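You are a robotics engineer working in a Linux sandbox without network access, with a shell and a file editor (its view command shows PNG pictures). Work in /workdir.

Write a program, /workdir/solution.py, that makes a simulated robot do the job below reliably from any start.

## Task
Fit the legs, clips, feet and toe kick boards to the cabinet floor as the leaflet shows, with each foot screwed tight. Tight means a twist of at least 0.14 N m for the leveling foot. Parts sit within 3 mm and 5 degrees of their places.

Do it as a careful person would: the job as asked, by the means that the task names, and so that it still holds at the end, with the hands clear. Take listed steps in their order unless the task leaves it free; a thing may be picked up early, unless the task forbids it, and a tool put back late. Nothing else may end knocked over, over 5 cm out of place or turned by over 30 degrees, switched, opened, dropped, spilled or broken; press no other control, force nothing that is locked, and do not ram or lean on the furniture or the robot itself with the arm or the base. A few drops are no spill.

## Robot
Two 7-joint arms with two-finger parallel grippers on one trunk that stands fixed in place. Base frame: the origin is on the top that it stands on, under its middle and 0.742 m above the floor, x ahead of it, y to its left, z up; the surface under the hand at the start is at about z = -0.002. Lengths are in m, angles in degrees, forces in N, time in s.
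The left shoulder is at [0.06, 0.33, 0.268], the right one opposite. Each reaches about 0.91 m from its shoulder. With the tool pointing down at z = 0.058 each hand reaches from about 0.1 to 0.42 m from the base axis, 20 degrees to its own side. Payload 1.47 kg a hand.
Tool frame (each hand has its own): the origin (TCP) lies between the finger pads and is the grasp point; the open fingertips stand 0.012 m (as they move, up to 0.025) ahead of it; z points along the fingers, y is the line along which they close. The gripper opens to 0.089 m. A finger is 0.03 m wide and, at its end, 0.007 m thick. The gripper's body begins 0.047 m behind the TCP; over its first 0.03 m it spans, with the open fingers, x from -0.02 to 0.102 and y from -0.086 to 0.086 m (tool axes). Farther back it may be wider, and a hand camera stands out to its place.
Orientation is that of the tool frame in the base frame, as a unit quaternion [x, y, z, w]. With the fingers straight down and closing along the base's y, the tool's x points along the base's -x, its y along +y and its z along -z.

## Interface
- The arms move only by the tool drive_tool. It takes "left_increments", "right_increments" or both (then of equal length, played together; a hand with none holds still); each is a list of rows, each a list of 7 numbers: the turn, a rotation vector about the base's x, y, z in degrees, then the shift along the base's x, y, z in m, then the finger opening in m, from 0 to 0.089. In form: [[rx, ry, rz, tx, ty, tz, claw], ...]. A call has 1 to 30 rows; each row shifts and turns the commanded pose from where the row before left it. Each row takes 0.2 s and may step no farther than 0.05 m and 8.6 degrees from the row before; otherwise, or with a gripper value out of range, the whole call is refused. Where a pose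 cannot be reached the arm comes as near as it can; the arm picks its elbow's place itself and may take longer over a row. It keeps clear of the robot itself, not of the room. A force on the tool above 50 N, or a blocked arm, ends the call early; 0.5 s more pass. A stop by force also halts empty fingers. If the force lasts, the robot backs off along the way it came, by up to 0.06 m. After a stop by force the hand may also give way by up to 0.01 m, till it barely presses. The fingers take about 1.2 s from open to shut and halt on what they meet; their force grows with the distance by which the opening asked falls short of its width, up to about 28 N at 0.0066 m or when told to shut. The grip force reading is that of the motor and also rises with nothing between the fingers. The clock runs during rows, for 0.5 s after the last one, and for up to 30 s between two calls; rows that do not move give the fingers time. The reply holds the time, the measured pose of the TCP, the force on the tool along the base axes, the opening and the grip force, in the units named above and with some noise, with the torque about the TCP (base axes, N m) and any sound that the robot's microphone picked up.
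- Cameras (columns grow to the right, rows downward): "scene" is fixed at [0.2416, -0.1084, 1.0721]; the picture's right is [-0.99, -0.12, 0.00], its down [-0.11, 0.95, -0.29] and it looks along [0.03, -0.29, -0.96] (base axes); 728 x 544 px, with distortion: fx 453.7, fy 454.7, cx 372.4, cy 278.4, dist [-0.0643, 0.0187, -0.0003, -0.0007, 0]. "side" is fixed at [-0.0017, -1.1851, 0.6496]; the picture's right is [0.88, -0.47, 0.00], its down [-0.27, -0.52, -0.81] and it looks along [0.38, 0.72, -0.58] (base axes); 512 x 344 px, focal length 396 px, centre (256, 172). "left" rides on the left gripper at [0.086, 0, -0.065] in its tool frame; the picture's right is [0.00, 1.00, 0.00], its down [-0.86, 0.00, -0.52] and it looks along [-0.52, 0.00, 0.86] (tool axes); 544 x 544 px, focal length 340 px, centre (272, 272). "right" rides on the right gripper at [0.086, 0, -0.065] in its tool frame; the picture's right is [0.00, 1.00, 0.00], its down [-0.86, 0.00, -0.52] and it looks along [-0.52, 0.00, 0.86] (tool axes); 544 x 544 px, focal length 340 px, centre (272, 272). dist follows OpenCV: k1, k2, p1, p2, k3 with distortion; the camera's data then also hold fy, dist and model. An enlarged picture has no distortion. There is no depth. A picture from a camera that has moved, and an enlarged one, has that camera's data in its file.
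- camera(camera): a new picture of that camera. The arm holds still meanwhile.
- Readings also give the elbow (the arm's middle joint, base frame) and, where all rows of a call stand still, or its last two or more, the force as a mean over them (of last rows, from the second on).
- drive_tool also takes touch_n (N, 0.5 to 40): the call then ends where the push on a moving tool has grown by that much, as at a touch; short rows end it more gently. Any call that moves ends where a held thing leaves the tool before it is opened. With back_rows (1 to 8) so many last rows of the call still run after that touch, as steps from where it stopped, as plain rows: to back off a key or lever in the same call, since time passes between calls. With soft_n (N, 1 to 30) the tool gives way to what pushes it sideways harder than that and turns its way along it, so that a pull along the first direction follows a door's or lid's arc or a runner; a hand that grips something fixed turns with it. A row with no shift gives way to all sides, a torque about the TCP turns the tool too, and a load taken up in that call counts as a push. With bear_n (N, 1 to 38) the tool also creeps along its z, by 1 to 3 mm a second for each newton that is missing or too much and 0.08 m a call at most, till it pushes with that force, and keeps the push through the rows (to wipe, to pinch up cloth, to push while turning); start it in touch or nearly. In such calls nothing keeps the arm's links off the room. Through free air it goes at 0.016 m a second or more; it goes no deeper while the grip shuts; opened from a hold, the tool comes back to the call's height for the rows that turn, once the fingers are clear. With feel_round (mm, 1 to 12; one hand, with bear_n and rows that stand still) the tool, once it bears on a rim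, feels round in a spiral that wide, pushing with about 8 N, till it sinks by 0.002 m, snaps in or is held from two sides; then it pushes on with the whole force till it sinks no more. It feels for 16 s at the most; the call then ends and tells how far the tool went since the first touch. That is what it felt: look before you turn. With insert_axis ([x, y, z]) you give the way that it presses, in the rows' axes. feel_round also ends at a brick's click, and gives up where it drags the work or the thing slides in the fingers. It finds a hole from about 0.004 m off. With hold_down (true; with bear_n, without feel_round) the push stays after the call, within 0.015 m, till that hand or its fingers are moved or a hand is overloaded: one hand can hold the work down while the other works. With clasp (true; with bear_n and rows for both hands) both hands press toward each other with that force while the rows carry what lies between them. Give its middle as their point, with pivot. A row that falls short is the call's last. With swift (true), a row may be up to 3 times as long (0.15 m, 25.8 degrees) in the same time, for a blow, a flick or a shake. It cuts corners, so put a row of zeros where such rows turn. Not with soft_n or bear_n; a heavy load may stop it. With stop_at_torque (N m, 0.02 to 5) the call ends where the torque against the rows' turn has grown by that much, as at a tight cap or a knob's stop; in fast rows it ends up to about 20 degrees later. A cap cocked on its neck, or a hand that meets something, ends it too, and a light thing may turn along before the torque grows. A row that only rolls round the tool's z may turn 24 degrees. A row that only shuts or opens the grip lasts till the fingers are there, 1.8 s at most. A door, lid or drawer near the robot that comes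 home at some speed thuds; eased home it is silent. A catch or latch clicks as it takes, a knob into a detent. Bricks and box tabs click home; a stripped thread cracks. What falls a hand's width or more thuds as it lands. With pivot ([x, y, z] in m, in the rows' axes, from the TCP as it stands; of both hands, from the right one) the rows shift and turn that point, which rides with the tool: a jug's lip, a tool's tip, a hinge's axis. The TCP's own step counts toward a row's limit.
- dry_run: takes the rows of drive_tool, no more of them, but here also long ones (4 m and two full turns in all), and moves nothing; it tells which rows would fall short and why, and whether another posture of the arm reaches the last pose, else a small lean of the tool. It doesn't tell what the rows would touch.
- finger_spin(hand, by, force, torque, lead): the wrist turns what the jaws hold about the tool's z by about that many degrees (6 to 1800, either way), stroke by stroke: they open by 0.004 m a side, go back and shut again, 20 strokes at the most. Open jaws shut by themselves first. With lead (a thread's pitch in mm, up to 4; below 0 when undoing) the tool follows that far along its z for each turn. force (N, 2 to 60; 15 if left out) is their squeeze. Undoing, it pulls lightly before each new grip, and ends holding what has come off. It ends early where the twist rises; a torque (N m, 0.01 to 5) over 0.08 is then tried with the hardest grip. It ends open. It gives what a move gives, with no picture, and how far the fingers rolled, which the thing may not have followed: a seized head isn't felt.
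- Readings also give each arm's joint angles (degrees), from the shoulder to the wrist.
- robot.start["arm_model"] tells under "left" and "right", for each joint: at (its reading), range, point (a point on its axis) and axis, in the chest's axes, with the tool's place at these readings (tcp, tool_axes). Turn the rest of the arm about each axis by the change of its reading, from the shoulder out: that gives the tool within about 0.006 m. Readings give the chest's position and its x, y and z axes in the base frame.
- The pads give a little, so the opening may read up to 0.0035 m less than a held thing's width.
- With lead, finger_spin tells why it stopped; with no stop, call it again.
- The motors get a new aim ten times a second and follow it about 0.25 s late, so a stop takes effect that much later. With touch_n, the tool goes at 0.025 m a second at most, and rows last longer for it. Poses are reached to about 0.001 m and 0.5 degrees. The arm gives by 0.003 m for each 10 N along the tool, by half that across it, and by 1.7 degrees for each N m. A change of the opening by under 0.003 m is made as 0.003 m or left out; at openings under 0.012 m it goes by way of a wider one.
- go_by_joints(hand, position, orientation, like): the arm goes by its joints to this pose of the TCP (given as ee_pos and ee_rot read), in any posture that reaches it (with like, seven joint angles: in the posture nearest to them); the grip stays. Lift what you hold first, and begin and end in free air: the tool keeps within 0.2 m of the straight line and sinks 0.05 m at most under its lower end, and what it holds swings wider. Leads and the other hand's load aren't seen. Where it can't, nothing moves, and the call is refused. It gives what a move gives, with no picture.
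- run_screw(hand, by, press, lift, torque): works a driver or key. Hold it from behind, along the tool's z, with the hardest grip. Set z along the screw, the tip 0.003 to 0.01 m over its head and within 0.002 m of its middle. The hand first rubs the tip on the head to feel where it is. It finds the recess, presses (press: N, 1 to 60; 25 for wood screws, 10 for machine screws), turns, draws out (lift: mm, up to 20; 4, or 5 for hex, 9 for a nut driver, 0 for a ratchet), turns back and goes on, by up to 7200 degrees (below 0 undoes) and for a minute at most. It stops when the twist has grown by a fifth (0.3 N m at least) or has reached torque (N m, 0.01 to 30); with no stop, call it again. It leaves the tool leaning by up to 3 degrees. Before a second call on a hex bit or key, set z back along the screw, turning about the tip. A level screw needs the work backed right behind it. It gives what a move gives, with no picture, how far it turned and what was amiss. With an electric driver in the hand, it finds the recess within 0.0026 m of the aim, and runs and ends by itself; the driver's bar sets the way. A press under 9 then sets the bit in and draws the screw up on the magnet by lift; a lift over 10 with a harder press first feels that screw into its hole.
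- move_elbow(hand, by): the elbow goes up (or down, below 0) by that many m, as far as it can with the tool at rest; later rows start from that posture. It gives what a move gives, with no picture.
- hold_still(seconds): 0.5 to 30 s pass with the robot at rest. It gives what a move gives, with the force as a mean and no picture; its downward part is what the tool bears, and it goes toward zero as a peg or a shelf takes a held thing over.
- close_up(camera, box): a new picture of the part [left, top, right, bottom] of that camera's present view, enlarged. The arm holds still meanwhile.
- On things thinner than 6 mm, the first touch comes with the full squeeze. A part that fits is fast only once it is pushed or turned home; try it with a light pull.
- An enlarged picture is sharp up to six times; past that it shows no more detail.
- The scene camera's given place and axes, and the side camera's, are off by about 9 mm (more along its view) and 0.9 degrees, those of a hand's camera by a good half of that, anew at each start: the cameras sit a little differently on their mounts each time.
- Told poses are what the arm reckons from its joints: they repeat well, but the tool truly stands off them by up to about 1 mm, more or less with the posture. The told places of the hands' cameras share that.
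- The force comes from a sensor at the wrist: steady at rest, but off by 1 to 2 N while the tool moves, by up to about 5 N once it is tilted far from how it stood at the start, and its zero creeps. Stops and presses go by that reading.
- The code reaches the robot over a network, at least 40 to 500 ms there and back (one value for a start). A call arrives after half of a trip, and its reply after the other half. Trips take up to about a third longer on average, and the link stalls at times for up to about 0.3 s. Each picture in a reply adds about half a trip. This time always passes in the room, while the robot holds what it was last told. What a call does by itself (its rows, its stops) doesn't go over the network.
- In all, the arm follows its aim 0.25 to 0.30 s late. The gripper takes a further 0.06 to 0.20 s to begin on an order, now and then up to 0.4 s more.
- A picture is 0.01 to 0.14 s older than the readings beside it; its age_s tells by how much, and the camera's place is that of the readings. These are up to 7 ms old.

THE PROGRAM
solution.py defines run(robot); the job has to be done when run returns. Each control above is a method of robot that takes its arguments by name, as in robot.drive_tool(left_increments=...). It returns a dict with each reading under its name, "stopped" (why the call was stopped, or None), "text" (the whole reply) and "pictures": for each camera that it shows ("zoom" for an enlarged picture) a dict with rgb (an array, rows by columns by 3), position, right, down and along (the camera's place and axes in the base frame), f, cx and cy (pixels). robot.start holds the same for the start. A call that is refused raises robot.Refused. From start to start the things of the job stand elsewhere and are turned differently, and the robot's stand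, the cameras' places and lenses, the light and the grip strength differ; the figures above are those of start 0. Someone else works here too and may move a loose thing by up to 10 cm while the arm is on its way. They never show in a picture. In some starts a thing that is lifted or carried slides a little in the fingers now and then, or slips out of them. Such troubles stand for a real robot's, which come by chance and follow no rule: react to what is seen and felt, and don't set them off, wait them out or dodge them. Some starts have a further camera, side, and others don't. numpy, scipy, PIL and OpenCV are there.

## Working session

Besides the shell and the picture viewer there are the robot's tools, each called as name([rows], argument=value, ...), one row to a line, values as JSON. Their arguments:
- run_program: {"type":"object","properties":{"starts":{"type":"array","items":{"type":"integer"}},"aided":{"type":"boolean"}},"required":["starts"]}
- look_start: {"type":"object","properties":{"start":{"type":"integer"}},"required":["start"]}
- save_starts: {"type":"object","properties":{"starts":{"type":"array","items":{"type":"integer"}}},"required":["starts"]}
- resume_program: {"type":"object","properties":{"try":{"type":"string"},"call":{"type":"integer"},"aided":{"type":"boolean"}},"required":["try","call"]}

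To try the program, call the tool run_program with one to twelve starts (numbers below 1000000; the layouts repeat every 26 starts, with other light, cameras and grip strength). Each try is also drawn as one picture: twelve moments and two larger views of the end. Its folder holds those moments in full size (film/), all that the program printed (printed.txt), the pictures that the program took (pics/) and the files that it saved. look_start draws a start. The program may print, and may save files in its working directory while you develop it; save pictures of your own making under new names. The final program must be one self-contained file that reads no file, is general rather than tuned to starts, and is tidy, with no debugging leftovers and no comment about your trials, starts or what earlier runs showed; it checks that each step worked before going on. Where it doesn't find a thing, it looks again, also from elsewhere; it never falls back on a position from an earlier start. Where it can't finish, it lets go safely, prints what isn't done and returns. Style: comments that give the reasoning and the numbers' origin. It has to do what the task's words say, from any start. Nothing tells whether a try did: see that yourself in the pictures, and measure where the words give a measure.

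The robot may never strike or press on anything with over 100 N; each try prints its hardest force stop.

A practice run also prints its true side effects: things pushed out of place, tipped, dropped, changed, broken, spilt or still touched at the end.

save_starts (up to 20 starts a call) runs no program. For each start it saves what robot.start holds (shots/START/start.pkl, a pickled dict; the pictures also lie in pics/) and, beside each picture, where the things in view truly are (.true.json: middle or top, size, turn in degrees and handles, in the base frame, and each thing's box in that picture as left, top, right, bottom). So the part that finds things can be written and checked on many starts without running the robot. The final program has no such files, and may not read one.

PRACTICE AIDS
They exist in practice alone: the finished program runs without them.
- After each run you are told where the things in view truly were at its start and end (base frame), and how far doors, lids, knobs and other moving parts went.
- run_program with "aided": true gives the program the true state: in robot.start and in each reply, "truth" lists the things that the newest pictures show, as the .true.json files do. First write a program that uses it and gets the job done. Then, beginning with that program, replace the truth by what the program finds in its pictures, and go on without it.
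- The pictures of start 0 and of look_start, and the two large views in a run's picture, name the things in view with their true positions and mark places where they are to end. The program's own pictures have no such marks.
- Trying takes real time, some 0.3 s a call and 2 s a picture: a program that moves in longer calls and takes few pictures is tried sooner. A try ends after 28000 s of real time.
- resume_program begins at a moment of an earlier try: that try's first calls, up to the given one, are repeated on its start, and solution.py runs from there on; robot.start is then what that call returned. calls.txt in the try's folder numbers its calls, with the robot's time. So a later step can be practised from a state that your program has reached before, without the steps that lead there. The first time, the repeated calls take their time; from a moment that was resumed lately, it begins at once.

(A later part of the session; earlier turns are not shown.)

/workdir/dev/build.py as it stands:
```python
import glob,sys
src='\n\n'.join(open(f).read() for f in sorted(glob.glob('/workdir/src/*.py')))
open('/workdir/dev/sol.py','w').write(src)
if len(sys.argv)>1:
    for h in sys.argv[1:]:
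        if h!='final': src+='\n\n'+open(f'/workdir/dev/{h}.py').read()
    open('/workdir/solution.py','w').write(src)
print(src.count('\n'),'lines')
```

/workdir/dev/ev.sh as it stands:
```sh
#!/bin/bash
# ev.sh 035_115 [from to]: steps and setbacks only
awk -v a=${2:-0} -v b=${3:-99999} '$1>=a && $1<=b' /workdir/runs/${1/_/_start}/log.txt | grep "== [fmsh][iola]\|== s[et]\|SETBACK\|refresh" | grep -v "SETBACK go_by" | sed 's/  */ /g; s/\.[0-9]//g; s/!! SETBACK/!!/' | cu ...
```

```bash
cd /workdir; python3 dev/build.py final; cp solution.py bak/final_060.py; cat dev/h_drop.py dev/h_bdrop.py; cat src/70_grips.py
```

```text
2376 lines
# ---- dev hook: forced drops
_DR=dict(rng=None,n=0,due=False)
_pk=Fitter.pick
def _pick(s,arm,thing,grip):
    if _DR['rng'] is None: _DR['rng']=np.random.default_rng(int(s.mover.robot.start['pictures']['right']['rgb'].sum())+_SEED)
    last=thing.kind is BOARD and not _DR.get('b') and (len(s.scene.loose(BOARD))==1 or _DR['rng'].random()<.5)
    _DR['due']=(last and _BOARD) or (thing.kind is not BOARD and _DR['n']<_MAXD and _DR['rng'].random()<_PD[thing.kind.name])
    if last: _DR['b']=1
    _pk(s,arm,thing,grip)
Fitter.pick=_pick
_sw=Mover.swing_through
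def _swing(s,arm,stops):
    if arm.held and _DR['due']:
        r=_DR['rng']; _DR['due']=False; _DR['n']+=1; Q=[arm.joints]+stops; u=np.clip(r.uniform(.2,1.15),.01,.99)*len(stops); i=int(u); q=Q[i]+(u-i)*(Q[i+1]-Q[i])
        _sw(s,arm,stops[:i]+[q]); _log('!! SETBACK FORCED DROP',arm.held.kind.name,_p(arm.held.pose))
        d=unit(arm.frames(Q[i+1])[0,6,:3,3]-arm.tool[:3,3])*r.uniform(0,12); w=r.normal(0,1.5,3)
        s.robot.drive_tool(**{arm.name+'_increments':[[*w,*d/1000,min(arm.width+25,89)/1000]]*3})
        s.fingers(arm,0)
    return _sw(s,arm,stops)
Mover.swing_through=_swing
_SEED,_BOARD,_MAXD,_PD=0,False,2,dict(leg=.08,clip=.08,foot=.5)
# ---- dev hook: forced board drops early in the lift
_DB=dict(rng=None,n=0)
_pkb=Fitter.pick
def _pickb(s,arm,thing,grip):
    if _DB['rng'] is None: _DB['rng']=np.random.default_rng(int(s.mover.robot.start['pictures']['right']['rgb'].sum()))
    r=_DB['rng']
    if thing.kind is not BOARD or thing.pose[2,2]<.98 or _DB['n']>=_MAXB or _DB.get(len(s.scene.free_seats(BOARD)),0)>=1+(_DB.get('at') is not None and apart(_DB['at'],thing.pose)<15): return _pkb(s,arm,thing,grip)
    k=len(s.scene.free_seats(BOARD)); _DB[k]=_DB.get(k,0)+1; _DB['n']+=1; _DB['at']=thing.pose
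    s.take_hold(arm,thing,grip); arm.held=thing; s.mover.rise(arm,r.uniform(85,130),pace=18)
    s.mover.drive(arm,moved(arm.tool,np.r_[thing.pose[:3,1]*r.normal(0,4),thing.pose[:3,0]*r.choice([-1,1])*r.uniform(3,9)]))
    _log('!! SETBACK FORCED DROP board',_p(thing.pose))
    s.mover.robot.drive_tool(**{arm.name+'_increments':[[0,0,0,0,0,0,.04]]*3})
    s.mover.fingers(arm,0)
Fitter.pick=_pickb
_MAXB=1
# ---------------------------------------------------------------- choosing grips

GAPE = 16.0  # The fingers come down this much wider than the thing.
HOVER = shift(z=8)  # From this high over the table, a thing is set down by feel.
BACK_OFF = shift(z=-90)  # Along the tool: the way in and out when a board changes hands.


class Grip(namedtuple('Grip', 'tool width fits')):
    """The tool's pose in a thing's frame and the width between the pads. A grip that `fits` is
    good for fitting the thing, the others only for bringing it where it is easier to take."""

    gape = GAPE
    excess = 2.0  # The fingers may halt this much wider than they should.

    def opening(self):
        return min(self.width + self.gape, WIDEST) if self.width else 0

    def balls(self):
        return np.vstack([hand_balls(self.width), hand_balls(self.opening())])

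    def clear_of(self, kind):
        """Whether only the pads touch the thing."""
        balls = hand_balls(self.width)
        return (kind.distance(apply(self.tool, balls[:, :3])) > balls[:, 3] - 1).all()

    def on(self, pose, back=0.0):
        """The tool's pose at a thing that lies like this, or so far back on the way there."""
        return shift(z=back) @ pose @ self.tool

    def passes(self, kind, pose):
        """Whether the open fingers come down past a thing. They have to point within 60 degrees of
        straight down and close within 25 of level; a round thing has a side where it is level."""
        _, slant, upward = pose[2] @ self.tool[:, :3]
        if upward > -0.5 or abs(slant) > (0.14 if kind is FOOT else 0.42):
            return False
        return abs(slant) < 0.14 or self.misses(kind, pose)

    def misses(self, kind, pose):
        balls = hand_balls(self.opening())
        way = apply(np.array([self.on(pose, back) for back in range(0, 40, 5)]), balls[:, :3])
        return clearance(way, balls[:, 3], Thing(kind, pose).blocks()).min() > 1


class EdgeGrip(Grip):
    """A grip on an edge of a fallen board that its pins or its stand keep off the table. The hand
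    comes along its fingers, and one fingertip goes under the edge. It slopes by 52 degrees or more,
    so that the knuckles clear the foot holder; the board lines up with the pads as it is lifted."""

    gape, excess = 28.0, 26.0

    def on(self, pose, back=0.0):
        tool, pads = pose @ self.tool, fingertip(self.opening()) - 3.5
        steeper = np.clip(52 + np.degrees(np.arcsin(np.clip(tool[2, 2], -1, 1))), 0, 55)
        return (tool @ shift(z=pads) @ turn('x', steeper * np.sign(tool[2, 1]))
                @ shift(z=-pads - back))

    def passes(self, kind, pose):
        return self.on(pose)[2, 2] < -0.55 and self.misses(kind, pose)


def grip_at(point, yaw, lean, beyond, width, fits, aside=0):
    """A grip with the fingertips `beyond` a point of the thing and `aside` from it."""
    return Grip(shift(*point) @ down(yaw, lean) @ shift(aside, 0, beyond - fingertip(width)),
                width, fits)


def clip_grips():
    """A leaning finger stays back so far that its corner, 15 mm off its middle, is 2.4 mm above
    the table. Only pads beside the middle of the square can push a clip down without cocking it."""
    spans = (0, 0, 40.2), (10.4, 90, 60.9), (EYE, 0, 15.6)  # Across, lengthwise, and by the eye.
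    for (x, yaw, width), aside, lean, side in itertools.product(
            spans, both(0, 10, 18), both(0, 15, 25, 35, 45), (0, 180)):
        beyond = (4.6 - 15 * abs(np.sin(np.radians(lean)))) / np.cos(np.radians(lean))
        # The pad's low corner has to lie well on the side face; on the round eye it has to reach
        # 4 mm to both sides of the middle, or the eye is squeezed out.
        off = abs(aside - 0.3 * lean)
        point = apply(shift(x, 0, 7) @ turn('z', yaw + side), np.array([aside, 0, 0]))[0]
        grip = grip_at(point, yaw + side, lean, beyond, width, not x and off < 5)
        if off <= (10 if x else 18) and grip.clear_of(CLIP):
            yield grip


def endwise_grips(height, half, sides):
    """Grips on the two ends of a thing that lies on one of these sides, `half` from its axis."""
    return [Grip(shift(z=height / 2) @ turn('z', side) @ turn('x', 90)
                 @ grip_at((0, 0, half - 15), yaw, lean, 0, height, False).tool, height, False)
            for side in sides for yaw in (0, 180) for lean in both(0, 20, 40)]


def toppled_foot_grips():
    """A foot that lies on rim and tip is 43 to 46 mm wide from every side, so the fingers can come
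    straight down at any yaw that has room. The low side of its rim is 8 mm above the table."""
    for (above, aside), yaw in itertools.product(((2.5, 0), (5, 0), (4, 5), (4, -5)),
                                                 range(0, 360, 20)):
        grip = grip_at((5, 0, above), yaw, 0, 0, 44.5, False, aside)
        yield grip._replace(tool=inv(FOOT.resting(turn('y', 51))) @ grip.tool)


def bracket_grips():
    """A board that lies flat is too wide for the fingers, but its 10 mm brackets are not. The tool
    comes at several slopes to the board's face, and stays 2 mm off it."""
    for slope, x, side in itertools.product((90, 65, 115, 135), (-90, 90), (1, -1)):
        grip = grip_at((x, 8, 39), 90 * side, -slope * side, 0, 10, False,
                       15 * side * np.sign(90 - slope))
        if grip.clear_of(BOARD):
            yield grip


def edge_grips():
    """On a board's top edge and, beside the pins, on its bottom edge. There the ends come first,
    since the stand may lie hidden under the middle."""
    upturned = shift(z=90) @ turn('y', 180)
    for top, places in (True, both(0, 40, 70, 110)), (False, both(110, 70, 40, 0)):
        for yaw, x in itertools.product((0, 180), places):
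            tool = grip_at((x, 0, 90), yaw, 0, 21, 12, top).tool
            yield EdgeGrip(tool if top else upturned @ tool, 12, top)


# The handiest come first. Leaning grips get at things close to an arm's foot and at things that
# lie on their side.
GRIPS = {
    LEG: [grip_at((0, 0, 74), 0, lean, 24, 30, True) for lean in both(0, 20, 35, 50)]
    + [grip_at((0, 0, 58), 0, lean, beyond, 30, True) for beyond in (1.5, -4) for lean in both(45)]
    + [grip_at((0, 0, 42.5 + z), 0, lean, -2, 30, False)
       for z in both(0, 20, 38) for lean in both(90, 70, 110, 50, 130)]
    + endwise_grips(85, 15, [0])
    + [grip_at((-5 * side, 0, 75), 0, lean * side, 0, 30, False, -15 * side)  # By a corner.
       for lean in (45, 20) for side in (1, -1)],
    CLIP: list(clip_grips()) + endwise_grips(14, 20, [0, 90, 180]),
    FOOT: [grip_at((0, 0, 29), 0, lean, 4.5, 43.8, True, aside)
           for aside in both(0, 7) for lean in both(0, 15, 30)]
    + [grip_at((0, 0, 29), 0, 0, 1, 43.8, True)]
    + [grip_at((0, 0, 29), 0, lean, beyond, 43.8, False, aside)  # Deep, so the rim can't roll out.
       for beyond in (12, 8, 4.5) for aside in both(0, 7) for lean in both(51, 70, 90, 105)]
    + [grip_at((0, 0, 8), 0, lean, 2, 14.6, False) for lean in both(135, 122, 148, 165) + [180]]
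    + endwise_grips(35, 12, [0]) + list(toppled_foot_grips()),
    BOARD: [grip_at((x, 0, 85), yaw, lean, 24, 12, True)
            for x in both(0, 25, 50, 75, 100) for lean in (0, 15, -15, 30) for yaw in (0, 180)]
    + list(bracket_grips()) + list(edge_grips()),
    FLOOR: [grip_at(place[:3, 3] + [0, 0, 9], yaw, 0, 5, 42, False)
            for place in SOCKETS[:2] for yaw in (0, 90, 180, 270)]}
FITTING = {kind: [grip for grip in grips if grip.fits] for kind, grips in GRIPS.items()}

# How the tool gets to a thing: the thing's pose (one of those that look alike), the posture high
# above it, that at the grip, and how far apart the two are.
Approach = namedtuple('Approach', 'pose high low rise')
Plan = namedtuple('Plan', 'thing arm grip goal')


class Planner:
    def __init__(self, scene, mover):
        self.scene, self.mover = scene, mover

    def approaches(self, arm, thing, pose, grip):
        """The ways to a thing at this pose, those with most room for the hand first."""
        poses = pose @ turn('z', np.arange(0, 360, 360 / thing.kind.spins))
        poses = np.array([pose for pose in poses if grip.passes(thing.kind, pose)])
        if not len(poses):
            return
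        balls = grip.balls()
        centres = apply(np.array([grip.on(pose) for pose in poses]), balls[:, :3])
        room = clearance(centres, balls[:, 3], self.scene.blocks(thing))
        roomiest = np.argsort(-np.minimum(room, 20) - clearance(centres, balls[:, 3], COLUMNS) / 4)
        obstacles = self.scene.obstacles(thing)
        for pose in poses[roomiest[room[roomiest] >= HAND_ROOM]]:
            for rise in 140, 90:  # The first lifts a thing over all others.
                way = grip.on(pose, rise), grip.on(pose)
                found = self.mover.reach(arm, way, balls, obstacles)
                if found:
                    yield Approach(pose, found[0][0], found[0][-1], rise)
                    break

    def stroke(self, arm, foot, posture):
        """How many degrees the tool can turn a foot clockwise from this posture."""
        tool = arm.frames(posture)[0, 6]
        tools = [moved(tool, [0, 0, 0, 0, 0, -angle]) for angle in range(10, 330, 10)]
        return 10 * self.mover.gets_through(arm, posture, tools, GRIPS[FOOT][0].balls(),
                                            self.scene.obstacles(foot))

    def approach(self, arm, thing, pose, grip):
        """The best way down; to a foot on its thread, the one that leaves the longest stroke."""
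        ways = self.approaches(arm, thing, pose, grip)
        if thing.kind is FOOT and thing.seat is not None:
            return max(ways, key=lambda way: self.stroke(arm, thing, way.low), default=None)
        return next(ways, None)

    def over(self, seat):
        """Just above a seat, so that the parts that form it are no obstacle to the fingertips."""
        return shift(z=3) @ self.scene.floor.pose @ seat

    def takes(self, thing, pose, grips):
        """The arms and grips with which a thing can be taken."""
        arms = sorted(self.mover.arms, key=lambda arm: max(
            norm(arm.shoulder - each[:3, 3]) for each in (pose, self.scene.floor.pose)))
        pairs = sorted(((arm, grip) for grip in grips for arm in arms),
                       key=lambda pair: thing.tries.count((pair[0], id(pair[1]))) // 2)
        return ((arm, grip) for arm, grip in pairs if self.approach(arm, thing, pose, grip))

    def can_take(self, thing, pose):
        return any(self.takes(thing, pose, GRIPS[thing.kind]))

    def regrip(self, thing):
        """A plan for gripping a part in its seat. A foot is screwed by rolling the tool, so it has
        to be held along its axis, if possible by an arm that has room for a quarter turn."""
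        if thing.kind is FOOT:
            takes = sorted(self.takes(thing, thing.pose, GRIPS[FOOT][:1]), key=lambda take: -min(
                self.stroke(take[0], thing, self.approach(take[0], thing, thing.pose, take[1]).low),
                90))
        else:
            takes = self.takes(thing, thing.pose, FITTING[thing.kind])
        return next((Plan(thing, arm, grip, thing.seat) for arm, grip in takes), None)

    def direct(self, thing, pose=None):
        """A plan that brings a thing from its pose, or this one, straight to a free seat."""
        pose = thing.pose if pose is None else pose
        for arm, grip in self.takes(thing, pose, FITTING[thing.kind]):
            # Each arm leaves the other one the seats that are nearest to it.
            other = self.mover.other(arm).shoulder
            for seat in sorted(self.scene.free_seats(thing.kind),
                               key=lambda seat: -norm(self.over(seat)[:3, 3] - other)):
                if self.approach(arm, thing, self.over(seat), grip):
                    return Plan(thing, arm, grip, seat)
        return None

    def meeting(self, thing, giver, hold):
        """How a board that is held like this can change hands, midway between the arms and high
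        above the work: the other hand's grip on its top edge, and each arm's way in."""
        arms, balls = (giver, self.mover.other(giver)), hand_balls(WIDEST / 2)
        poses = [shift(330, 0, z) @ turn('z', yaw) @ turn('x', roll) @ shift(*-BOARD.middle)
                 for z in (250, 340, 400) for yaw in (0, 180) for roll in range(0, 360, 15)]
        options = [(grip, np.array([pose @ hold.tool, pose @ grip.tool]))
                   for pose in poses for grip in GRIPS[BOARD][:2]]
        for grip, tools in sorted(options, key=lambda option: option[1][:, 2, 2].max().round(2)):
            a, b = apply(tools, balls[:, :3])[:, None]
            # Each hand points across from its own side.
            if (all(tool[1, 2] * arm.side < 0 for arm, tool in zip(arms, tools))
                    and ball_gap(a, balls[:, 3], b, balls[:, 3]) > TRAVEL_ROOM):
                skyline = self.scene.skyline(thing)
                found = [self.mover.reach(arm, [tool @ BACK_OFF, tool], balls, skyline)
                         for arm, tool in zip(arms, tools)]
                if all(found):
                    return grip, *map(first, found)
        return None

    def handing_over(self, thing):
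        """A plan for a fallen board: the other hand takes it in the air and stands it on the mat,
        which has too little room to turn it upright in stages."""
        for arm, grip in self.takes(thing, thing.pose, GRIPS[BOARD]) if thing.kind is BOARD else ():
            meeting = not grip.fits and self.meeting(thing, arm, grip)
            if meeting and any(self.approach(self.mover.other(arm), thing, HOVER @ goal, meeting[0])
                               for goal in self.places(thing, BOARD.layings[:1])):
                return Plan(thing, arm, grip, meeting)
        return None

    def places(self, thing, rests):
        """Poses on bare mat to set a thing down in, the roomiest and nearest first. The mat's two
        ends come last: a part that slips there can bounce off the table."""
        scene = self.scene
        points, beyond = scene.mat[scene.mat[:, 3] > 50, :3], scene.mat[scene.mat[:, 3] <= 10, :3]
        room = np.min([block.distance(points) for block in scene.blocks(thing)]
                      + [norm(points[:, :2] - arm.shoulder[:2], axis=1) - 130
                         for arm in self.mover.arms], 0)
        y = points[:, 1]
        away = sum(norm(points - each.middle(), axis=1) for each in (thing, scene.floor))
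        away += 5 * np.maximum(150 - np.minimum(y - y.min(), y.max() - y), 0)
        spots, most = [], 40 if thing.kind is BOARD else 12  # Few of them will do for a board.
        for i in np.argsort(away / 10 - np.minimum(room, thing.kind.size / 2 + 70)):
            if (len(spots) < most and room[i] > 50
                    and all(norm(points[i] - spot) > 70 for spot in spots)):
                spots.append(points[i])
        goals = (shift(*spot) @ turn('z', yaw) @ rest
                 for rest, spot, yaw in itertools.product(rests, spots, range(0, 360, 45)))
        return (goal for goal in goals if scene.gap(thing, goal) > 25
                and thing.kind.blocks[0].at(goal).distance(beyond).min() > 10)

    def resting_place(self, arm):
        """Where to put a held thing down: on bare mat, in any way that it can lie or else just as
        it hangs now."""
        thing, hanging = arm.held, shift(*-arm.held.pose[:3, 3]) @ arm.held.pose
        for goal in self.places(thing, [*thing.kind.layings, thing.kind.resting(hanging)]):
            if self.approach(arm, thing, HOVER @ goal, arm.grip):
                return goal
        raise Setback(f'there is no place to put a {thing.kind.name} down')

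    def detour(self, thing, suits=lambda goal: True):
        """A plan that sets a thing down where it can be fitted from; failing that, more upright;
        failing that, in a roomy place, if possible one that allows a grip for fitting."""
        takes = list(itertools.islice(self.takes(thing, thing.pose, GRIPS[thing.kind]), 6))
        fallbacks = []
        for goal in filter(suits, self.places(thing, thing.kind.layings)) if takes else ():
            for arm, grip in takes:
                if all(self.approach(arm, thing, pose, grip) for pose in (goal, HOVER @ goal)):
                    if self.direct(thing, goal):
                        return Plan(thing, arm, grip, goal)
                    gain = goal[2, 2] - thing.pose[2, 2]  # The most upright ways come first.
                    if gain > 0.3 or (gain > -0.3 and apart(goal, thing.pose) > 100):
                        fallbacks.append(Plan(thing, arm, grip, goal))
                    break
        good = (plan for plan in fallbacks
                if any(self.takes(thing, plan.goal, FITTING[thing.kind])))
        return next(itertools.chain(good, fallbacks), None)

    def clearing(self, thing):
        """A plan that moves another loose part away, if that keeps the hand from this one."""
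        def far_off(other, pose):
            return min(block.at(pose).distance(thing.middle()) for block in other.kind.blocks) > 150

        for other in (other for kind in SEATS for other in self.scene.loose(kind)):
            if other is not thing and not far_off(other, other.pose):
                rest = [each for each in self.scene.things if each is not other]
                with self.scene.supposing(rest):
                    helps = self.can_take(thing, thing.pose) or self.towing(thing)
                plan = helps and self.detour(other, functools.partial(far_off, other))
                if plan:
                    return plan
        return None

    def towing(self, thing):
        """A plan that drags a lying part under the shut fingertips to where it can be gripped."""
        if self.can_take(thing, thing.pose):
            return None
        skin = apply(thing.pose, thing.kind.skin)
        top = shift(*skin[skin[:, 2] > skin[:, 2].max() - 3].mean(0)[:2], skin[:, 2].max() + 3)
        grips = [Grip(inv(thing.pose) @ top @ down(yaw, lean)
                      @ shift(15 * np.sign(lean), 0, -fingertip(0)), 0, False)
                 for lean in both(0, 20, 40) for yaw in range(0, 360, 30)]
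        takes = list(itertools.islice(self.takes(thing, thing.pose, grips), 12))
        ways = list(turn('z', np.arange(0, 360, 15))[:, :3, 0]) if takes else []
        for far in range(15, 180, 15):
            # It may brush other things by a few mm: they only steer it.
            ways = [way for way in ways
                    if self.scene.gap(thing, shift(*far * way[:2], 3) @ thing.pose) > -3]
            for way in ways:
                goal = shift(*far * way) @ thing.pose
                if self.can_take(thing, goal) and self.can_take(thing, shift(*-10 * way) @ goal):
                    for arm, grip in takes:
                        if all(self.approach(arm, thing, shift(*-back * way) @ goal, grip)
                               for back in range(0, far, 20)):
                            return Plan(thing, arm, grip, goal)
        return None

    def hemmed_in(self, thing):
        """Whether a part could no longer be taken once the legs stand in their sockets."""
        fitted = [Thing(kind, self.over(seat))
                  for kind in (LEG, CLIP, FOOT) for seat in SEATS[kind]]
        with self.scene.supposing(self.scene.things + fitted):
            return not self.can_take(thing, thing.pose)

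    def roomier_floor(self):
        """A plan that slides the cabinet floor away from an arm's foot, or None if it has room.
        The hand can turn freely only from 165 mm off an arm's axis; 40 mm is still in place."""
        floor = self.scene.floor
        seats = np.array([seat[:3, 3] for seat in SEATS[LEG] + SEATS[BOARD]])

        def cramp(pose):
            nearest = min(norm(apply(pose, seats)[:, :2] - arm.shoulder[:2], axis=1).min()
                          for arm in self.mover.arms)
            return max(165 - nearest, 0) + apart(pose, floor.pose) / 10

        goals = [shift(*way * far) @ floor.pose for far in range(10, 41, 5)
                 for way in turn('z', np.arange(0, 360, 15))[:, :3, 0]]
        for goal in sorted(goals, key=cramp):
            if cramp(goal) > cramp(floor.pose) - 3:
                return None
            if self.scene.gap(floor, goal) > min(self.scene.gap(floor, floor.pose), 5):
                for arm, grip in self.takes(floor, floor.pose, GRIPS[FLOOR]):
                    if self.approach(arm, floor, goal, grip):
                        return Plan(floor, arm, grip, goal)
        return None
```

```bash
cd /workdir; sed -i 's/^_SEED,_BOARD,_MAXD,_PD=.*/_SEED,_BOARD,_MAXD,_PD=1,True,2,dict(leg=.3,clip=.3,foot=.2)/' dev/h_drop.py; python3 dev/build.py h_log h_drop
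```

```text
2480 lines
```

run_program(starts=[394,395,396,397,398,399,400,401,402,403], aided=true)

```text
start 394: the program ran to its end; ended at 1624 s after 810 calls; force stops 0; side effects: none; picture: runs/061_start394/film.png
truly, at the start (base frame, m): cabinet floor middle [0.311, -0.362, 0.017], turned -93.0 degrees; cabinet leg middle [0.397, -0.117, 0.04], turned 71.0 degrees; toe kick clip middle [0.148, -0.754, 0.005], turned 5.0 degrees; cabinet leg middle [0.265, -0.087, 0.04], turned -167.0 degrees; toe kick clip middle [0.318, -0.787, 0.005], turned 88.0 degrees; cabinet leg middle [0.384, -0.054, 0.04], turned -4.0 degrees; toe kick clip middle [0.232, -0.784, 0.005], turned -58.0 degrees; cabinet leg middle [0.438, -0.204, 0.04], turned 159.0 degrees; toe kick clip middle [0.389, -0.849, 0.005], turned -3.0 degrees; toe kick board middle [0.164, -0.058, 0.043], turned 72.0 degrees; toe kick board middle [0.312, -0.547, 0.048], turned -15.0 degrees; leveling foot middle [0.036, -0.434, 0.015], turned 124.0 degrees; leveling foot middle [0.081, -0.603, 0.015], turned 93.0 degrees; leveling foot middle [0.323, -0.69, 0.012], turned 29.0 degrees; leveling foot middle [0.068, -0.747, 0.015], turned -57.0 degrees; leaflet middle [0.578, -0.186, 0.13], turned 87.0 degrees
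truly, at the end (base frame, m): cabinet floor middle [0.323, -0.362, 0.017], turned -93.0 degrees; cabinet leg middle [0.267, -0.449, 0.061], turned 87.0 degrees; toe kick clip middle [0.391, -0.275, 0.044], turned 87.0 degrees; cabinet leg middle [0.276, -0.27, 0.061], turned -95.0 degrees; toe kick clip middle [0.257, -0.448, 0.044], turned -92.0 degrees; cabinet leg middle [0.38, -0.275, 0.061], turned 87.0 degrees; toe kick clip middle [0.382, -0.455, 0.044], turned 87.0 degrees; cabinet leg middle [0.371, -0.455, 0.061], turned 177.0 degrees; toe kick clip middle [0.266, -0.269, 0.044], turned -95.0 degrees; toe kick board middle [0.418, -0.366, 0.061], turned 88.0 degrees; toe kick board middle [0.201, -0.482, 0.024], turned -25.0 degrees; leveling foot middle [0.38, -0.275, 0.1], turned 55.0 degrees; leveling foot middle [0.371, -0.455, 0.1], turned -96.0 degrees; leveling foot middle [0.276, -0.27, 0.1], turned -131.0 degrees; leveling foot middle [0.267, -0.449, 0.1], turned -63.0 degrees
Not fitted: board (1 of them).

start 395: the program ran to its end; ended at 1471 s after 766 calls; force stops 1, the hardest at 64 N; side effects: sample box leaflet was pushed out of place; kick stand0 was pushed out of place; sample box was pushed out of place; picture: runs/061_start395/film.png
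truly, at the start (base frame, m): cabinet floor middle [0.348, -0.359, 0.013], turned -85.0 degrees; cabinet leg middle [0.415, -0.079, 0.036], turned -79.0 degrees; toe kick clip middle [0.194, -0.788, 0.0], turned -110.0 degrees; cabinet leg middle [0.216, 0.037, 0.036], turned 48.0 degrees; toe kick clip middle [0.086, -0.717, 0.0], turned -174.0 degrees; cabinet leg middle [0.139, -0.219, 0.036], turned 20.0 degrees; toe kick clip middle [0.13, -0.498, 0.0], turned -178.0 degrees; cabinet leg middle [0.359, -0.042, 0.036], turned 42.0 degrees; toe kick clip middle [0.448, -0.788, 0.0], turned 26.0 degrees; toe kick board middle [0.194, -0.066, 0.038], turned 1.0 degrees; toe kick board middle [0.34, -0.55, 0.043], turned 11.0 degrees; leveling foot middle [0.277, -0.742, 0.011], turned 106.0 degrees; leveling foot middle [0.343, -0.737, 0.011], turned -84.0 degrees; leveling foot middle [0.397, -0.66, 0.016], turned -89.0 degrees; leveling foot middle [0.469, -0.658, 0.016], turned -89.0 degrees; leaflet middle [0.584, -0.136, 0.126], turned 92.0 degrees
truly, at the end (base frame, m): cabinet floor middle [0.394, -0.223, 0.013], turned -47.0 degrees; cabinet leg middle [0.418, -0.324, 0.057], turned -47.0 degrees; toe kick clip middle [0.502, -0.246, 0.04], turned 133.0 degrees; cabinet leg middle [0.371, -0.121, 0.057], turned 133.0 degrees; toe kick clip middle [0.379, -0.114, 0.039], turned 133.0 degrees; cabinet leg middle [0.494, -0.253, 0.057], turned -137.0 degrees; toe kick clip middle [0.41, -0.331, 0.039], turned -47.0 degrees; cabinet leg middle [0.295, -0.192, 0.057], turned 134.0 degrees; toe kick clip middle [0.287, -0.199, 0.039], turned -47.0 degrees; toe kick board middle [0.464, -0.158, 0.056], turned 133.0 degrees; toe kick board middle [0.326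, -0.286, 0.056], turned -47.0 degrees; leveling foot middle [0.494, -0.253, 0.096], turned -137.0 degrees; leveling foot middle [0.418, -0.324, 0.096], turned 89.0 degrees; leveling foot middle [0.371, -0.121, 0.096], turned 53.0 degrees; leveling foot middle [0.295, -0.192, 0.096], turned -126.0 degrees
All parts are fitted.

start 396: the program ran to its end; ended at 1059 s after 561 calls; force stops 0; side effects: none; picture: runs/061_start396/film.png
truly, at the start (base frame, m): cabinet floor middle [0.373, -0.313, 0.015], turned -85.0 degrees; cabinet leg middle [0.145, -0.06, 0.038], turned -62.0 degrees; toe kick clip middle [0.221, -0.796, 0.003], turned -30.0 degrees; cabinet leg middle [0.279, 0.089, 0.038], turned -28.0 degrees; toe kick clip middle [0.316, -0.742, 0.003], turned 140.0 degrees; cabinet leg middle [0.087, -0.238, 0.038], turned -145.0 degrees; toe kick clip middle [0.133, -0.522, 0.003], turned -101.0 degrees; cabinet leg middle [0.096, -0.132, 0.038], turned 118.0 degrees; toe kick clip middle [0.435, -0.787, 0.003], turned 68.0 degrees; toe kick board middle [0.339, -0.15, 0.046], turned -173.0 degrees; toe kick board middle [0.38, -0.555, 0.046], turned -3.0 degrees; leveling foot middle [0.147, -0.447, 0.013], turned -112.0 degrees; leveling foot middle [0.456, -0.709, 0.013], turned 97.0 degrees; leveling foot middle [0.16, -0.717, 0.013], turned 25.0 degrees; leveling foot middle [0.491, -0.627, 0.018], turned -85.0 degrees; leaflet middle [0.588, -0.116, 0.128], turned 95.0 degrees
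truly, at the end (base frame, m): cabinet floor middle [0.373, -0.313, 0.015], turned -85.0 degrees; cabinet leg middle [0.432, -0.397, 0.059], turned 5.0 degrees; toe kick clip middle [0.221, -0.796, 0.003], turned -30.0 degrees; cabinet leg middle [0.501, -0.251, 0.021], turned -175.0 degrees; toe kick clip middle [0.316, -0.742, 0.003], turned 140.0 degrees; cabinet leg middle [0.418, -0.218, 0.059], turned 95.0 degrees; toe kick clip middle [0.133, -0.522, 0.003], turned -101.0 degrees; cabinet leg middle [0.328, -0.406, 0.059], turned -175.0 degrees; toe kick clip middle [0.435, -0.787, 0.003], turned 68.0 degrees; toe kick board middle [0.339, -0.15, 0.046], turned -173.0 degrees; toe kick board middle [0.38, -0.555, 0.046], turned -3.0 degrees; leveling foot middle [0.147, -0.447, 0.013], turned -112.0 degrees; leveling foot middle [0.456, -0.709, 0.013], turned 97.0 degrees; leveling foot middle [0.16, -0.717, 0.013], turned 25.0 degrees; leveling foot middle [0.491, -0.627, 0.018], turned -85.0 degrees
Not fitted: leg (1 of them), clip (4 of them), foot (4 of them), board (2 of them).

start 397: the program ran to its end; ended at 1557 s after 787 calls; force stops 0; side effects: none; picture: runs/061_start397/film.png
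truly, at the start (base frame, m): cabinet floor middle [0.335, -0.095, 0.01], turned -86.0 degrees; cabinet leg middle [0.16, -0.14, 0.033], turned -57.0 degrees; toe kick clip middle [0.342, -0.548, -0.002], turned -170.0 degrees; cabinet leg middle [0.336, 0.173, 0.033], turned 120.0 degrees; toe kick clip middle [0.214, -0.534, -0.002], turned -49.0 degrees; cabinet leg middle [0.339, 0.247, 0.033], turned 132.0 degrees; toe kick clip middle [0.408, -0.53, -0.002], turned 101.0 degrees; cabinet leg middle [0.151, 0.139, 0.033], turned -25.0 degrees; toe kick clip middle [0.481, -0.457, -0.002], turned -2.0 degrees; toe kick board middle [0.314, 0.1, 0.041], turned -176.0 degrees; toe kick board middle [0.301, -0.28, 0.041], turned 13.0 degrees; leveling foot middle [0.095, -0.52, 0.008], turned -91.0 degrees; leveling foot middle [0.416, -0.456, 0.008], turned 4.0 degrees; leveling foot middle [0.167, -0.412, 0.006], turned -34.0 degrees; leveling foot middle [0.421, -0.391, 0.013], turned -84.0 degrees; leaflet middle [0.559, 0.123, 0.123], turned 97.0 degrees
truly, at the end (base frame, m): cabinet floor middle [0.335, -0.095, 0.01], turned -86.0 degrees; cabinet leg middle [0.394, -0.181, 0.054], turned 4.0 degrees; toe kick clip middle [0.392, 0.0, 0.037], turned 94.0 degrees; cabinet leg middle [0.29, -0.188, 0.054], turned 93.0 degrees; toe kick clip middle [0.404, -0.18, 0.037], turned 94.0 degrees; cabinet leg middle [0.277, -0.009, 0.054], turned 3.0 degrees; toe kick clip middle [0.279, -0.189, 0.037], turned -87.0 degrees; cabinet leg middle [0.382, -0.001, 0.054], turned -86.0 degrees; toe kick clip middle [0.267, -0.009, 0.037], turned -87.0 degrees; toe kick board middle [0.242, -0.102, 0.054], turned -86.0 degrees; toe kick board middle [0.43, -0.088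, 0.054], turned 94.0 degrees; leveling foot middle [0.394, -0.181, 0.093], turned 134.0 degrees; leveling foot middle [0.382, -0.001, 0.093], turned 90.0 degrees; leveling foot middle [0.277, -0.009, 0.093], turned -106.0 degrees; leveling foot middle [0.29, -0.188, 0.093], turned -86.0 degrees; short brown tile middle [0.14, 0.533, -0.004], turned -86.0 degrees
All parts are fitted.

start 398: the program ran to its end; ended at 1698 s after 749 calls; force stops 0; side effects: none; picture: runs/061_start398/film.png
truly, at the start (base frame, m): cabinet floor middle [0.336, -0.209, 0.016], turned -77.0 degrees; cabinet leg middle [0.102, -0.195, 0.039], turned -139.0 degrees; toe kick clip middle [0.117, -0.588, 0.004], turned 6.0 degrees; cabinet leg middle [0.085, -0.007, 0.039], turned -82.0 degrees; toe kick clip middle [0.357, -0.6, 0.004], turned 0.0 degrees; cabinet leg middle [0.325, 0.111, 0.039], turned 130.0 degrees; toe kick clip middle [0.213, -0.682, 0.004], turned -40.0 degrees; cabinet leg middle [0.148, 0.103, 0.039], turned -162.0 degrees; toe kick clip middle [0.434, -0.631, 0.004], turned -139.0 degrees; toe kick board middle [0.295, -0.03, 0.047], turned -178.0 degrees; toe kick board middle [0.357, -0.417, 0.047], turned 14.0 degrees; leveling foot middle [0.127, -0.426, 0.014], turned -169.0 degrees; leveling foot middle [0.168, -0.284, 0.014], turned -91.0 degrees; leveling foot middle [0.29, -0.594, 0.014], turned -161.0 degrees; leveling foot middle [0.479, -0.481, 0.019], turned -84.0 degrees; leaflet middle [0.566, 0.032, 0.129], turned 96.0 degrees
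truly, at the end (base frame, m): cabinet floor middle [0.337, -0.208, 0.016], turned -77.0 degrees; cabinet leg middle [0.266, -0.132, 0.06], turned 12.0 degrees; toe kick clip middle [0.296, -0.309, 0.043], turned -77.0 degrees; cabinet leg middle [0.367, -0.108, 0.06], turned 11.0 degrees; toe kick clip middle [0.255, -0.134, 0.043], turned -78.0 degrees; cabinet leg middle [0.408, -0.284, 0.06], turned -167.0 degrees; toe kick clip middle [0.418, -0.282, 0.043], turned 103.0 degrees; cabinet leg middle [0.306, -0.307, 0.06], turned -77.0 degrees; toe kick clip middle [0.378, -0.106, 0.043], turned -79.0 degrees; toe kick board middle [0.428, -0.187, 0.06], turned 103.0 degrees; toe kick board middle [0.245, -0.229, 0.06], turned -77.0 degrees; leveling foot middle [0.306, -0.307, 0.099], turned 170.0 degrees; leveling foot middle [0.408, -0.284, 0.099], turned 173.0 degrees; leveling foot middle [0.368, -0.108, 0.099], turned 113.0 degrees; leveling foot middle [0.266, -0.132, 0.099], turned 116.0 degrees
All parts are fitted.

start 399: the program ran to its end; ended at 1720 s after 852 calls; force stops 0; side effects: none; picture: runs/061_start399/film.png
truly, at the start (base frame, m): cabinet floor middle [0.327, 0.033, 0.016], turned -89.0 degrees; cabinet leg middle [0.093, -0.027, 0.039], turned -45.0 degrees; toe kick clip middle [0.115, -0.218, 0.003], turned -63.0 degrees; cabinet leg middle [0.202, 0.351, 0.039], turned 89.0 degrees; toe kick clip middle [0.365, -0.418, 0.003], turned 90.0 degrees; cabinet leg middle [0.323, 0.476, 0.039], turned -90.0 degrees; toe kick clip middle [0.323, -0.324, 0.003], turned 97.0 degrees; cabinet leg middle [0.133, 0.185, 0.039], turned -6.0 degrees; toe kick clip middle [0.202, -0.398, 0.003], turned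 119.0 degrees; toe kick board middle [0.342, 0.257, 0.046], turned 178.0 degrees; toe kick board middle [0.329, -0.164, 0.046], turned 3.0 degrees; leveling foot middle [0.127, -0.103, 0.014], turned 0.0 degrees; leveling foot middle [0.448, -0.419, 0.014], turned -50.0 degrees; leveling foot middle [0.382, -0.26, 0.019], turned -89.0 degrees; leveling foot middle [0.447, -0.196, 0.018], turned -176.0 degrees; leaflet middle [0.59, 0.243, 0.129], turned 91.0 degrees
truly, at the end (base frame, m): cabinet floor middle [0.328, 0.033, 0.016], turned -89.0 degrees; cabinet leg middle [0.278, -0.058, 0.06], turned -88.0 degrees; toe kick clip middle [0.264, 0.121, 0.042], turned -90.0 degrees; cabinet leg middle [0.383, -0.056, 0.06], turned -179.0 degrees; toe kick clip middle [0.388, 0.124, 0.042], turned 90.0 degrees; cabinet leg middle [0.378, 0.124, 0.06], turned 0.0 degrees; toe kick clip middle [0.268, -0.058, 0.042], turned -88.0 degrees; cabinet leg middle [0.274, 0.121, 0.06], turned -90.0 degrees; toe kick clip middle [0.393, -0.056, 0.042], turned 92.0 degrees; toe kick board middle [0.423, 0.035, 0.059], turned 92.0 degrees; toe kick board middle [0.235, 0.031, 0.059], turned -88.0 degrees; leveling foot middle [0.378, 0.124, 0.099], turned 177.0 degrees; leveling foot middle [0.279, -0.058, 0.099], turned -143.0 degrees; leveling foot middle [0.383, -0.056, 0.099], turned -173.0 degrees; leveling foot middle [0.274, 0.121, 0.099], turned -2.0 degrees; short brown tile middle [0.217, 0.696, 0.001], turned -92.0 degrees
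All parts are fitted.

start 400: the program ran to its end; ended at 2240 s after 848 calls; force stops 0; side effects: none; picture: runs/061_start400/film.png
truly, at the start (base frame, m): cabinet floor middle [0.286, -0.208, 0.01], turned 86.0 degrees; cabinet leg middle [0.116, -0.167, 0.033], turned 54.0 degrees; toe kick clip middle [0.159, -0.547, -0.003], turned -89.0 degrees; cabinet leg middle [0.386, 0.096, 0.033], turned 121.0 degrees; toe kick clip middle [0.097, -0.438, -0.003], turned 37.0 degrees; cabinet leg middle [0.449, 0.05, 0.033], turned 26.0 degrees; toe kick clip middle [0.318, -0.664, -0.003], turned -38.0 degrees; cabinet leg middle [0.275, 0.167, 0.033], turned 28.0 degrees; toe kick clip middle [0.355, -0.583, -0.003], turned 93.0 degrees; toe kick board middle [0.215, 0.003, 0.04], turned 175.0 degrees; toe kick board middle [0.309, -0.408, 0.04], turned -11.0 degrees; leveling foot middle [-0.001, -0.528, 0.008], turned 89.0 degrees; leveling foot middle [0.248, -0.595, 0.008], turned 8.0 degrees; leveling foot middle [0.186, -0.672, 0.008], turned 147.0 degrees; leveling foot middle [0.398, -0.498, 0.013], turned -93.0 degrees; leaflet middle [0.586, -0.024, 0.123], turned 85.0 degrees
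truly, at the end (base frame, m): cabinet floor middle [0.285, -0.208, 0.01], turned 86.0 degrees; cabinet leg middle [0.344, -0.122, 0.054], turned -94.0 degrees; toe kick clip middle [0.229, -0.114, 0.036], turned -96.0 degrees; cabinet leg middle [0.24, -0.115, 0.054], turned 84.0 degrees; toe kick clip middle [0.217, -0.294, 0.036], turned -95.0 degrees; cabinet leg middle [0.33, -0.301, 0.054], turned -4.0 degrees; toe kick clip middle [0.341, -0.302, 0.037], turned 86.0 degrees; cabinet leg middle [0.227, -0.295, 0.054], turned 175.0 degrees; toe kick clip middle [0.354, -0.123, 0.036], turned 86.0 degrees; toe kick board middle [0.379, -0.216, 0.053], turned 86.0 degrees; toe kick board middle [0.442, -0.235, 0.017], turned 86.0 degrees; leveling foot middle [0.329, -0.301, 0.093], turned 174.0 degrees; leveling foot middle [0.344, -0.122, 0.093], turned 88.0 degrees; leveling foot middle [0.227, -0.295, 0.093], turned 139.0 degrees; leveling foot middle [0.24, -0.115, 0.093], turned 46.0 degrees
Not fitted: board (1 of them).

start 401: the program ran to its end; ended at 1538 s after 717 calls; force stops 0; side effects: none; picture: runs/061_start401/film.png
truly, at the start (base frame, m): cabinet floor middle [0.313, -0.028, 0.013], turned -81.0 degrees; cabinet leg middle [0.073, 0.059, 0.036], turned -161.0 degrees; toe kick clip middle [0.147, -0.419, 0.0], turned -46.0 degrees; cabinet leg middle [0.192, 0.234, 0.036], turned 36.0 degrees; toe kick clip middle [0.131, -0.498, 0.0], turned -83.0 degrees; cabinet leg middle [0.288, 0.409, 0.036], turned -116.0 degrees; toe kick clip middle [0.41, -0.476, 0.0], turned -64.0 degrees; cabinet leg middle [0.326, 0.25, 0.036], turned 170.0 degrees; toe kick clip middle [0.454, -0.391, 0.0], turned -8.0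 degrees; toe kick board middle [0.295, 0.148, 0.043], turned -179.0 degrees; toe kick board middle [0.353, -0.219, 0.043], turned 5.0 degrees; leveling foot middle [0.312, -0.435, 0.011], turned 9.0 degrees; leveling foot middle [0.153, -0.183, 0.011], turned 3.0 degrees; leveling foot middle [0.289, -0.508, 0.011], turned 120.0 degrees; leveling foot middle [0.373, -0.362, 0.008], turned -67.0 degrees; board stand middle [0.295, 0.155, 0.002], turned 1.0 degrees
truly, at the end (base frame, m): cabinet floor middle [0.312, -0.028, 0.013], turned -80.0 degrees; cabinet leg middle [0.379, -0.107, 0.057], turned -80.0 degrees; toe kick clip middle [0.235, 0.05, 0.039], turned -81.0 degrees; cabinet leg middle [0.277, -0.125, 0.057], turned 10.0 degrees; toe kick clip middle [0.39, -0.106, 0.039], turned 99.0 degrees; cabinet leg middle [0.348, 0.07, 0.057], turned -82.0 degrees; toe kick clip middle [0.267, -0.127, 0.039], turned -80.0 degrees; cabinet leg middle [0.245, 0.052, 0.057], turned -171.0 degrees; toe kick clip middle [0.358, 0.072, 0.039], turned 98.0 degrees; toe kick board middle [0.406, -0.013, 0.056], turned 100.0 degrees; toe kick board middle [0.22, -0.044, 0.056], turned -80.0 degrees; leveling foot middle [0.277, -0.125, 0.096], turned 89.0 degrees; leveling foot middle [0.379, -0.107, 0.096], turned -96.0 degrees; leveling foot middle [0.348, 0.07, 0.096], turned -146.0 degrees; leveling foot middle [0.245, 0.052, 0.096], turned -66.0 degrees; short brown tile middle [0.159, 0.617, -0.002], turned -88.0 degrees
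All parts are fitted.

start 402: the program ran to its end; ended at 1898 s after 788 calls; force stops 0; side effects: none; picture: runs/061_start402/film.png
truly, at the start (base frame, m): cabinet floor middle [0.342, -0.355, 0.018], turned -83.0 degrees; cabinet leg middle [0.147, -0.269, 0.041], turned -149.0 degrees; toe kick clip middle [0.115, -0.593, 0.006], turned 12.0 degrees; cabinet leg middle [0.301, 0.075, 0.041], turned -73.0 degrees; toe kick clip middle [0.347, -0.772, 0.006], turned -12.0 degrees; cabinet leg middle [0.231, -0.043, 0.041], turned -93.0 degrees; toe kick clip middle [0.407, -0.718, 0.006], turned 7.0 degrees; cabinet leg middle [0.08, -0.141, 0.041], turned -155.0 degrees; toe kick clip middle [0.483, -0.695, 0.006], turned -10.0 degrees; toe kick board middle [0.288, -0.15, 0.049], turned 180.0 degrees; toe kick board middle [0.346, -0.53, 0.049], turned 9.0 degrees; leveling foot middle [0.179, -0.451, 0.016], turned -44.0 degrees; leveling foot middle [0.475, -0.788, 0.016], turned 90.0 degrees; leveling foot middle [0.139, -0.814, 0.016], turned 34.0 degrees; leveling foot middle [0.264, -0.768, 0.016], turned 29.0 degrees; leaflet middle [0.568, -0.106, 0.131], turned 96.0 degrees
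truly, at the end (base frame, m): cabinet floor middle [0.344, -0.354, 0.018], turned -83.0 degrees; cabinet leg middle [0.407, -0.437, 0.062], turned -83.0 degrees; toe kick clip middle [0.417, -0.436, 0.045], turned 97.0 degrees; cabinet leg middle [0.385, -0.258, 0.062], turned 7.0 degrees; toe kick clip middle [0.293, -0.451, 0.045], turned -83.0 degrees; cabinet leg middle [0.282, -0.271, 0.063], turned 97.0 degrees; toe kick clip middle [0.395, -0.257, 0.045], turned 97.0 degrees; cabinet leg middle [0.303, -0.449, 0.062], turned 97.0 degrees; toe kick clip middle [0.272, -0.272, 0.045], turned -83.0 degrees; toe kick board middle [0.251, -0.366, 0.062], turned -83.0 degrees; toe kick board middle [0.437, -0.342, 0.062], turned 97.0 degrees; leveling foot middle [0.407, -0.437, 0.101], turned 137.0 degrees; leveling foot middle [0.303, -0.449, 0.101], turned 94.0 degrees; leveling foot middle [0.283, -0.27, 0.102], turned 37.0 degrees; leveling foot middle [0.385, -0.258, 0.101], turned -149.0 degrees
All parts are fitted.

start 403: the program ran to its end; ended at 1020 s after 467 calls; force stops 0; side effects: none; picture: runs/061_start403/film.png
truly, at the start (base frame, m): cabinet floor middle [0.359, -0.171, 0.015], turned -84.0 degrees; cabinet leg middle [0.298, 0.096, 0.038], turned -12.0 degrees; toe kick clip middle [0.225, -0.676, 0.002], turned -22.0 degrees; cabinet leg middle [0.433, 0.06, 0.038], turned 44.0 degrees; toe kick clip middle [0.1, -0.568, 0.002], turned 86.0 degrees; cabinet leg middle [0.308, 0.157, 0.038], turned -43.0 degrees; toe kick clip middle [0.398, -0.569, 0.002], turned -87.0 degrees; cabinet leg middle [0.411, 0.119, 0.038], turned -126.0 degrees; toe kick clip middle [0.492, -0.585, 0.002], turned 15.0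 degrees; toe kick board middle [0.093, 0.142, 0.04], turned -180.0 degrees; toe kick board middle [0.304, -0.388, 0.045], turned 8.0 degrees; leveling foot middle [0.493, -0.665, 0.013], turned -104.0 degrees; leveling foot middle [0.263, -0.45, 0.017], turned -169.0 degrees; leveling foot middle [0.291, -0.6, 0.013], turned 16.0 degrees; leveling foot middle [0.172, -0.499, 0.01], turned -5.0 degrees; leaflet middle [0.575, 0.026, 0.128], turned 97.0 degrees
truly, at the end (base frame, m): cabinet floor middle [0.359, -0.171, 0.015], turned -84.0 degrees; cabinet leg middle [0.42, -0.255, 0.059], turned 6.0 degrees; toe kick clip middle [0.305, -0.266, 0.042], turned -84.0 degrees; cabinet leg middle [0.298, -0.086, 0.059], turned 6.0 degrees; toe kick clip middle [0.43, -0.254, 0.041], turned 96.0 degrees; cabinet leg middle [0.315, -0.265, 0.059], turned 6.0 degrees; toe kick clip middle [0.407, -0.326, 0.017], turned 114.0 degrees; cabinet leg middle [0.401, -0.077, 0.059], turned -174.0 degrees; toe kick clip middle [0.412, -0.076, 0.042], turned 96.0 degrees; toe kick board middle [0.093, 0.142, 0.04], turned -180.0 degrees; toe kick board middle [0.304, -0.388, 0.045], turned 8.0 degrees; leveling foot middle [0.493, -0.665, 0.013], turned -104.0 degrees; leveling foot middle [0.263, -0.45, 0.017], turned -169.0 degrees; leveling foot middle [0.291, -0.6, 0.013], turned 16.0 degrees; leveling foot middle [0.172, -0.499, 0.01], turned -5.0 degrees
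Not fitted: clip (1 of them), foot (4 of them), board (2 of them).
```

```bash
cd /workdir; cp bak/final_060.py solution.py; bash dev/ev.sh 061_395
```

```text
73 == fit_part right leg[139 -218 -6|19 t0] g1 [-90 -52 21|0 t0]
89 == set_in right [410 -444 14|95 t0]
95 == fit_part right leg[416 -78 -6|11 t0] g0 [-90 52 21|0 t0]
109 == set_in right [305 -453 14|95 t0]
115 == fit_part right leg[217 37 -6|48 t0] g0 [90 -52 21|0 t0]
128 == set_in right [392 -264 14|95 t0]
134 == fit_part right leg[360 -42 -6|41 t0] g0 [90 52 21|0 t0]
147 == set_in right [288 -274 14|95 t0]
153 == fit_part right clip[203 -792 -6|159 t0] g0 [-90 -52 39|-90 t0]
168 == set_in right [409 -443 32|5 t0]
176 == fit_part right clip[130 -508 -6|91 t0] g1 [-90 52 39|90 t0]
189 == set_in right [305 -453 32|-174 t0]
197 == fit_part right clip[86 -727 -6|96 t0] g1 [90 -52 39|-90 t0]
210 == set_in right [392 -264 32|5 t0]
218 == fit_part right clip[443 -779 -6|-63 t0] g0 [90 52 39|90 t0]
232 == set_in right [288 -274 32|-174 t0]
240 == fit_part right foot[276 -742 -6|11 t0] g0 [-90 -52 86|0 t0]
250 !! FORCED DROP foot [409 -445 222|94 t0]
252 !! a foot slipped out of the fingers
265 refresh 4 views; gone new foot[409 -443 90|95 t0]S
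265 == finish right foot[409 -443 90|95 t0] g0 [-90 -52 86|0 t0]
314 == fit_part right foot[343 -737 -6|11 t0] g0 [-90 52 86|0 t0]
328 == set_in right [306 -453 79|-174 t0]
333 == finish right foot[306 -454 92|95 t0] g0 [-90 52 86|0 t0]
380 == fit_part right foot[397 -660 -1|11 t0] g0 [90 -52 86|0 t0]
393 == set_in right [393 -264 79|95 t0]
399 == finish right foot[392 -264 89|95 t0] g0 [90 -52 86|0 t0]
461 == fit_part right foot[469 -658 -1|11 t0] g0 [90 52 86|0 t0]
475 == set_in right [289 -274 79|95 t0]
480 == finish right foot[289 -274 89|95 t0] g0 [90 52 86|0 t0]
526 == fit_part right board[342 -558 -1|11 t0] g0 [0 -101 18|0 t0]
536 !! FORCED DROP board [327 -520 145|28 t0]
538 !! a board slipped out of the fingers
551 refresh 4 views; gone board stand[342 -557 -6|11 t0] new board[256 -591 25|7 t73] board stand[342 -592 -6|172 t0]
551 == fit_part right board[194 -73 -6|0 t0] g0 [0 -101 18|0 t0]
565 == set_in right [451 -348 11|95 t0]
572 == hand_over right board[256 -591 25|7 t73] g102 
592 !! the fingers shut to 0 mm on a board
593 == set_down right [195 -109 -0|-90 t90]
597 !! stopped (right hand): the force on the tool passed its limit at 64 N (the readings are from after the stop); the commanded pose is no
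597 == set_down right [195 -109 -0|-90 t90]
598 !! a board slipped out of the fingers
611 refresh 4 views; gone board stand[333 -144 -6|1 t0] new board[241 -93 16|-90 t82] board stand[300 -101 -6|42 t0]
611 == hand_over right board[241 -93 16|-90 t82] g72 
641 == set_down left [175 -54 -6|45 t0]
647 == fit_part right board[175 -54 -6|45 t0] g0 [0 101 18|180 t0]
662 !! a cabinet floor is not where it was
662 == set_down right [97 -609 -6|90 t0]
682 refresh 4 views; gone new
682 == fit_part right board[97 -609 -6|90 t0] g0 [0 101 18|180 t0]
697 == set_in right [317 -295 11|-47 t0]
716 refresh 4 views; gone new
716 == fit_part right board[471 -150 10|133 t5] g4 [0 -101 18|0 t0]
730 == set_in right [468 -153 11|133 t0]
737 !! the last look showed that more was to be done
751 refresh 4 views; gone new
763 refresh 4 views; gone new
```

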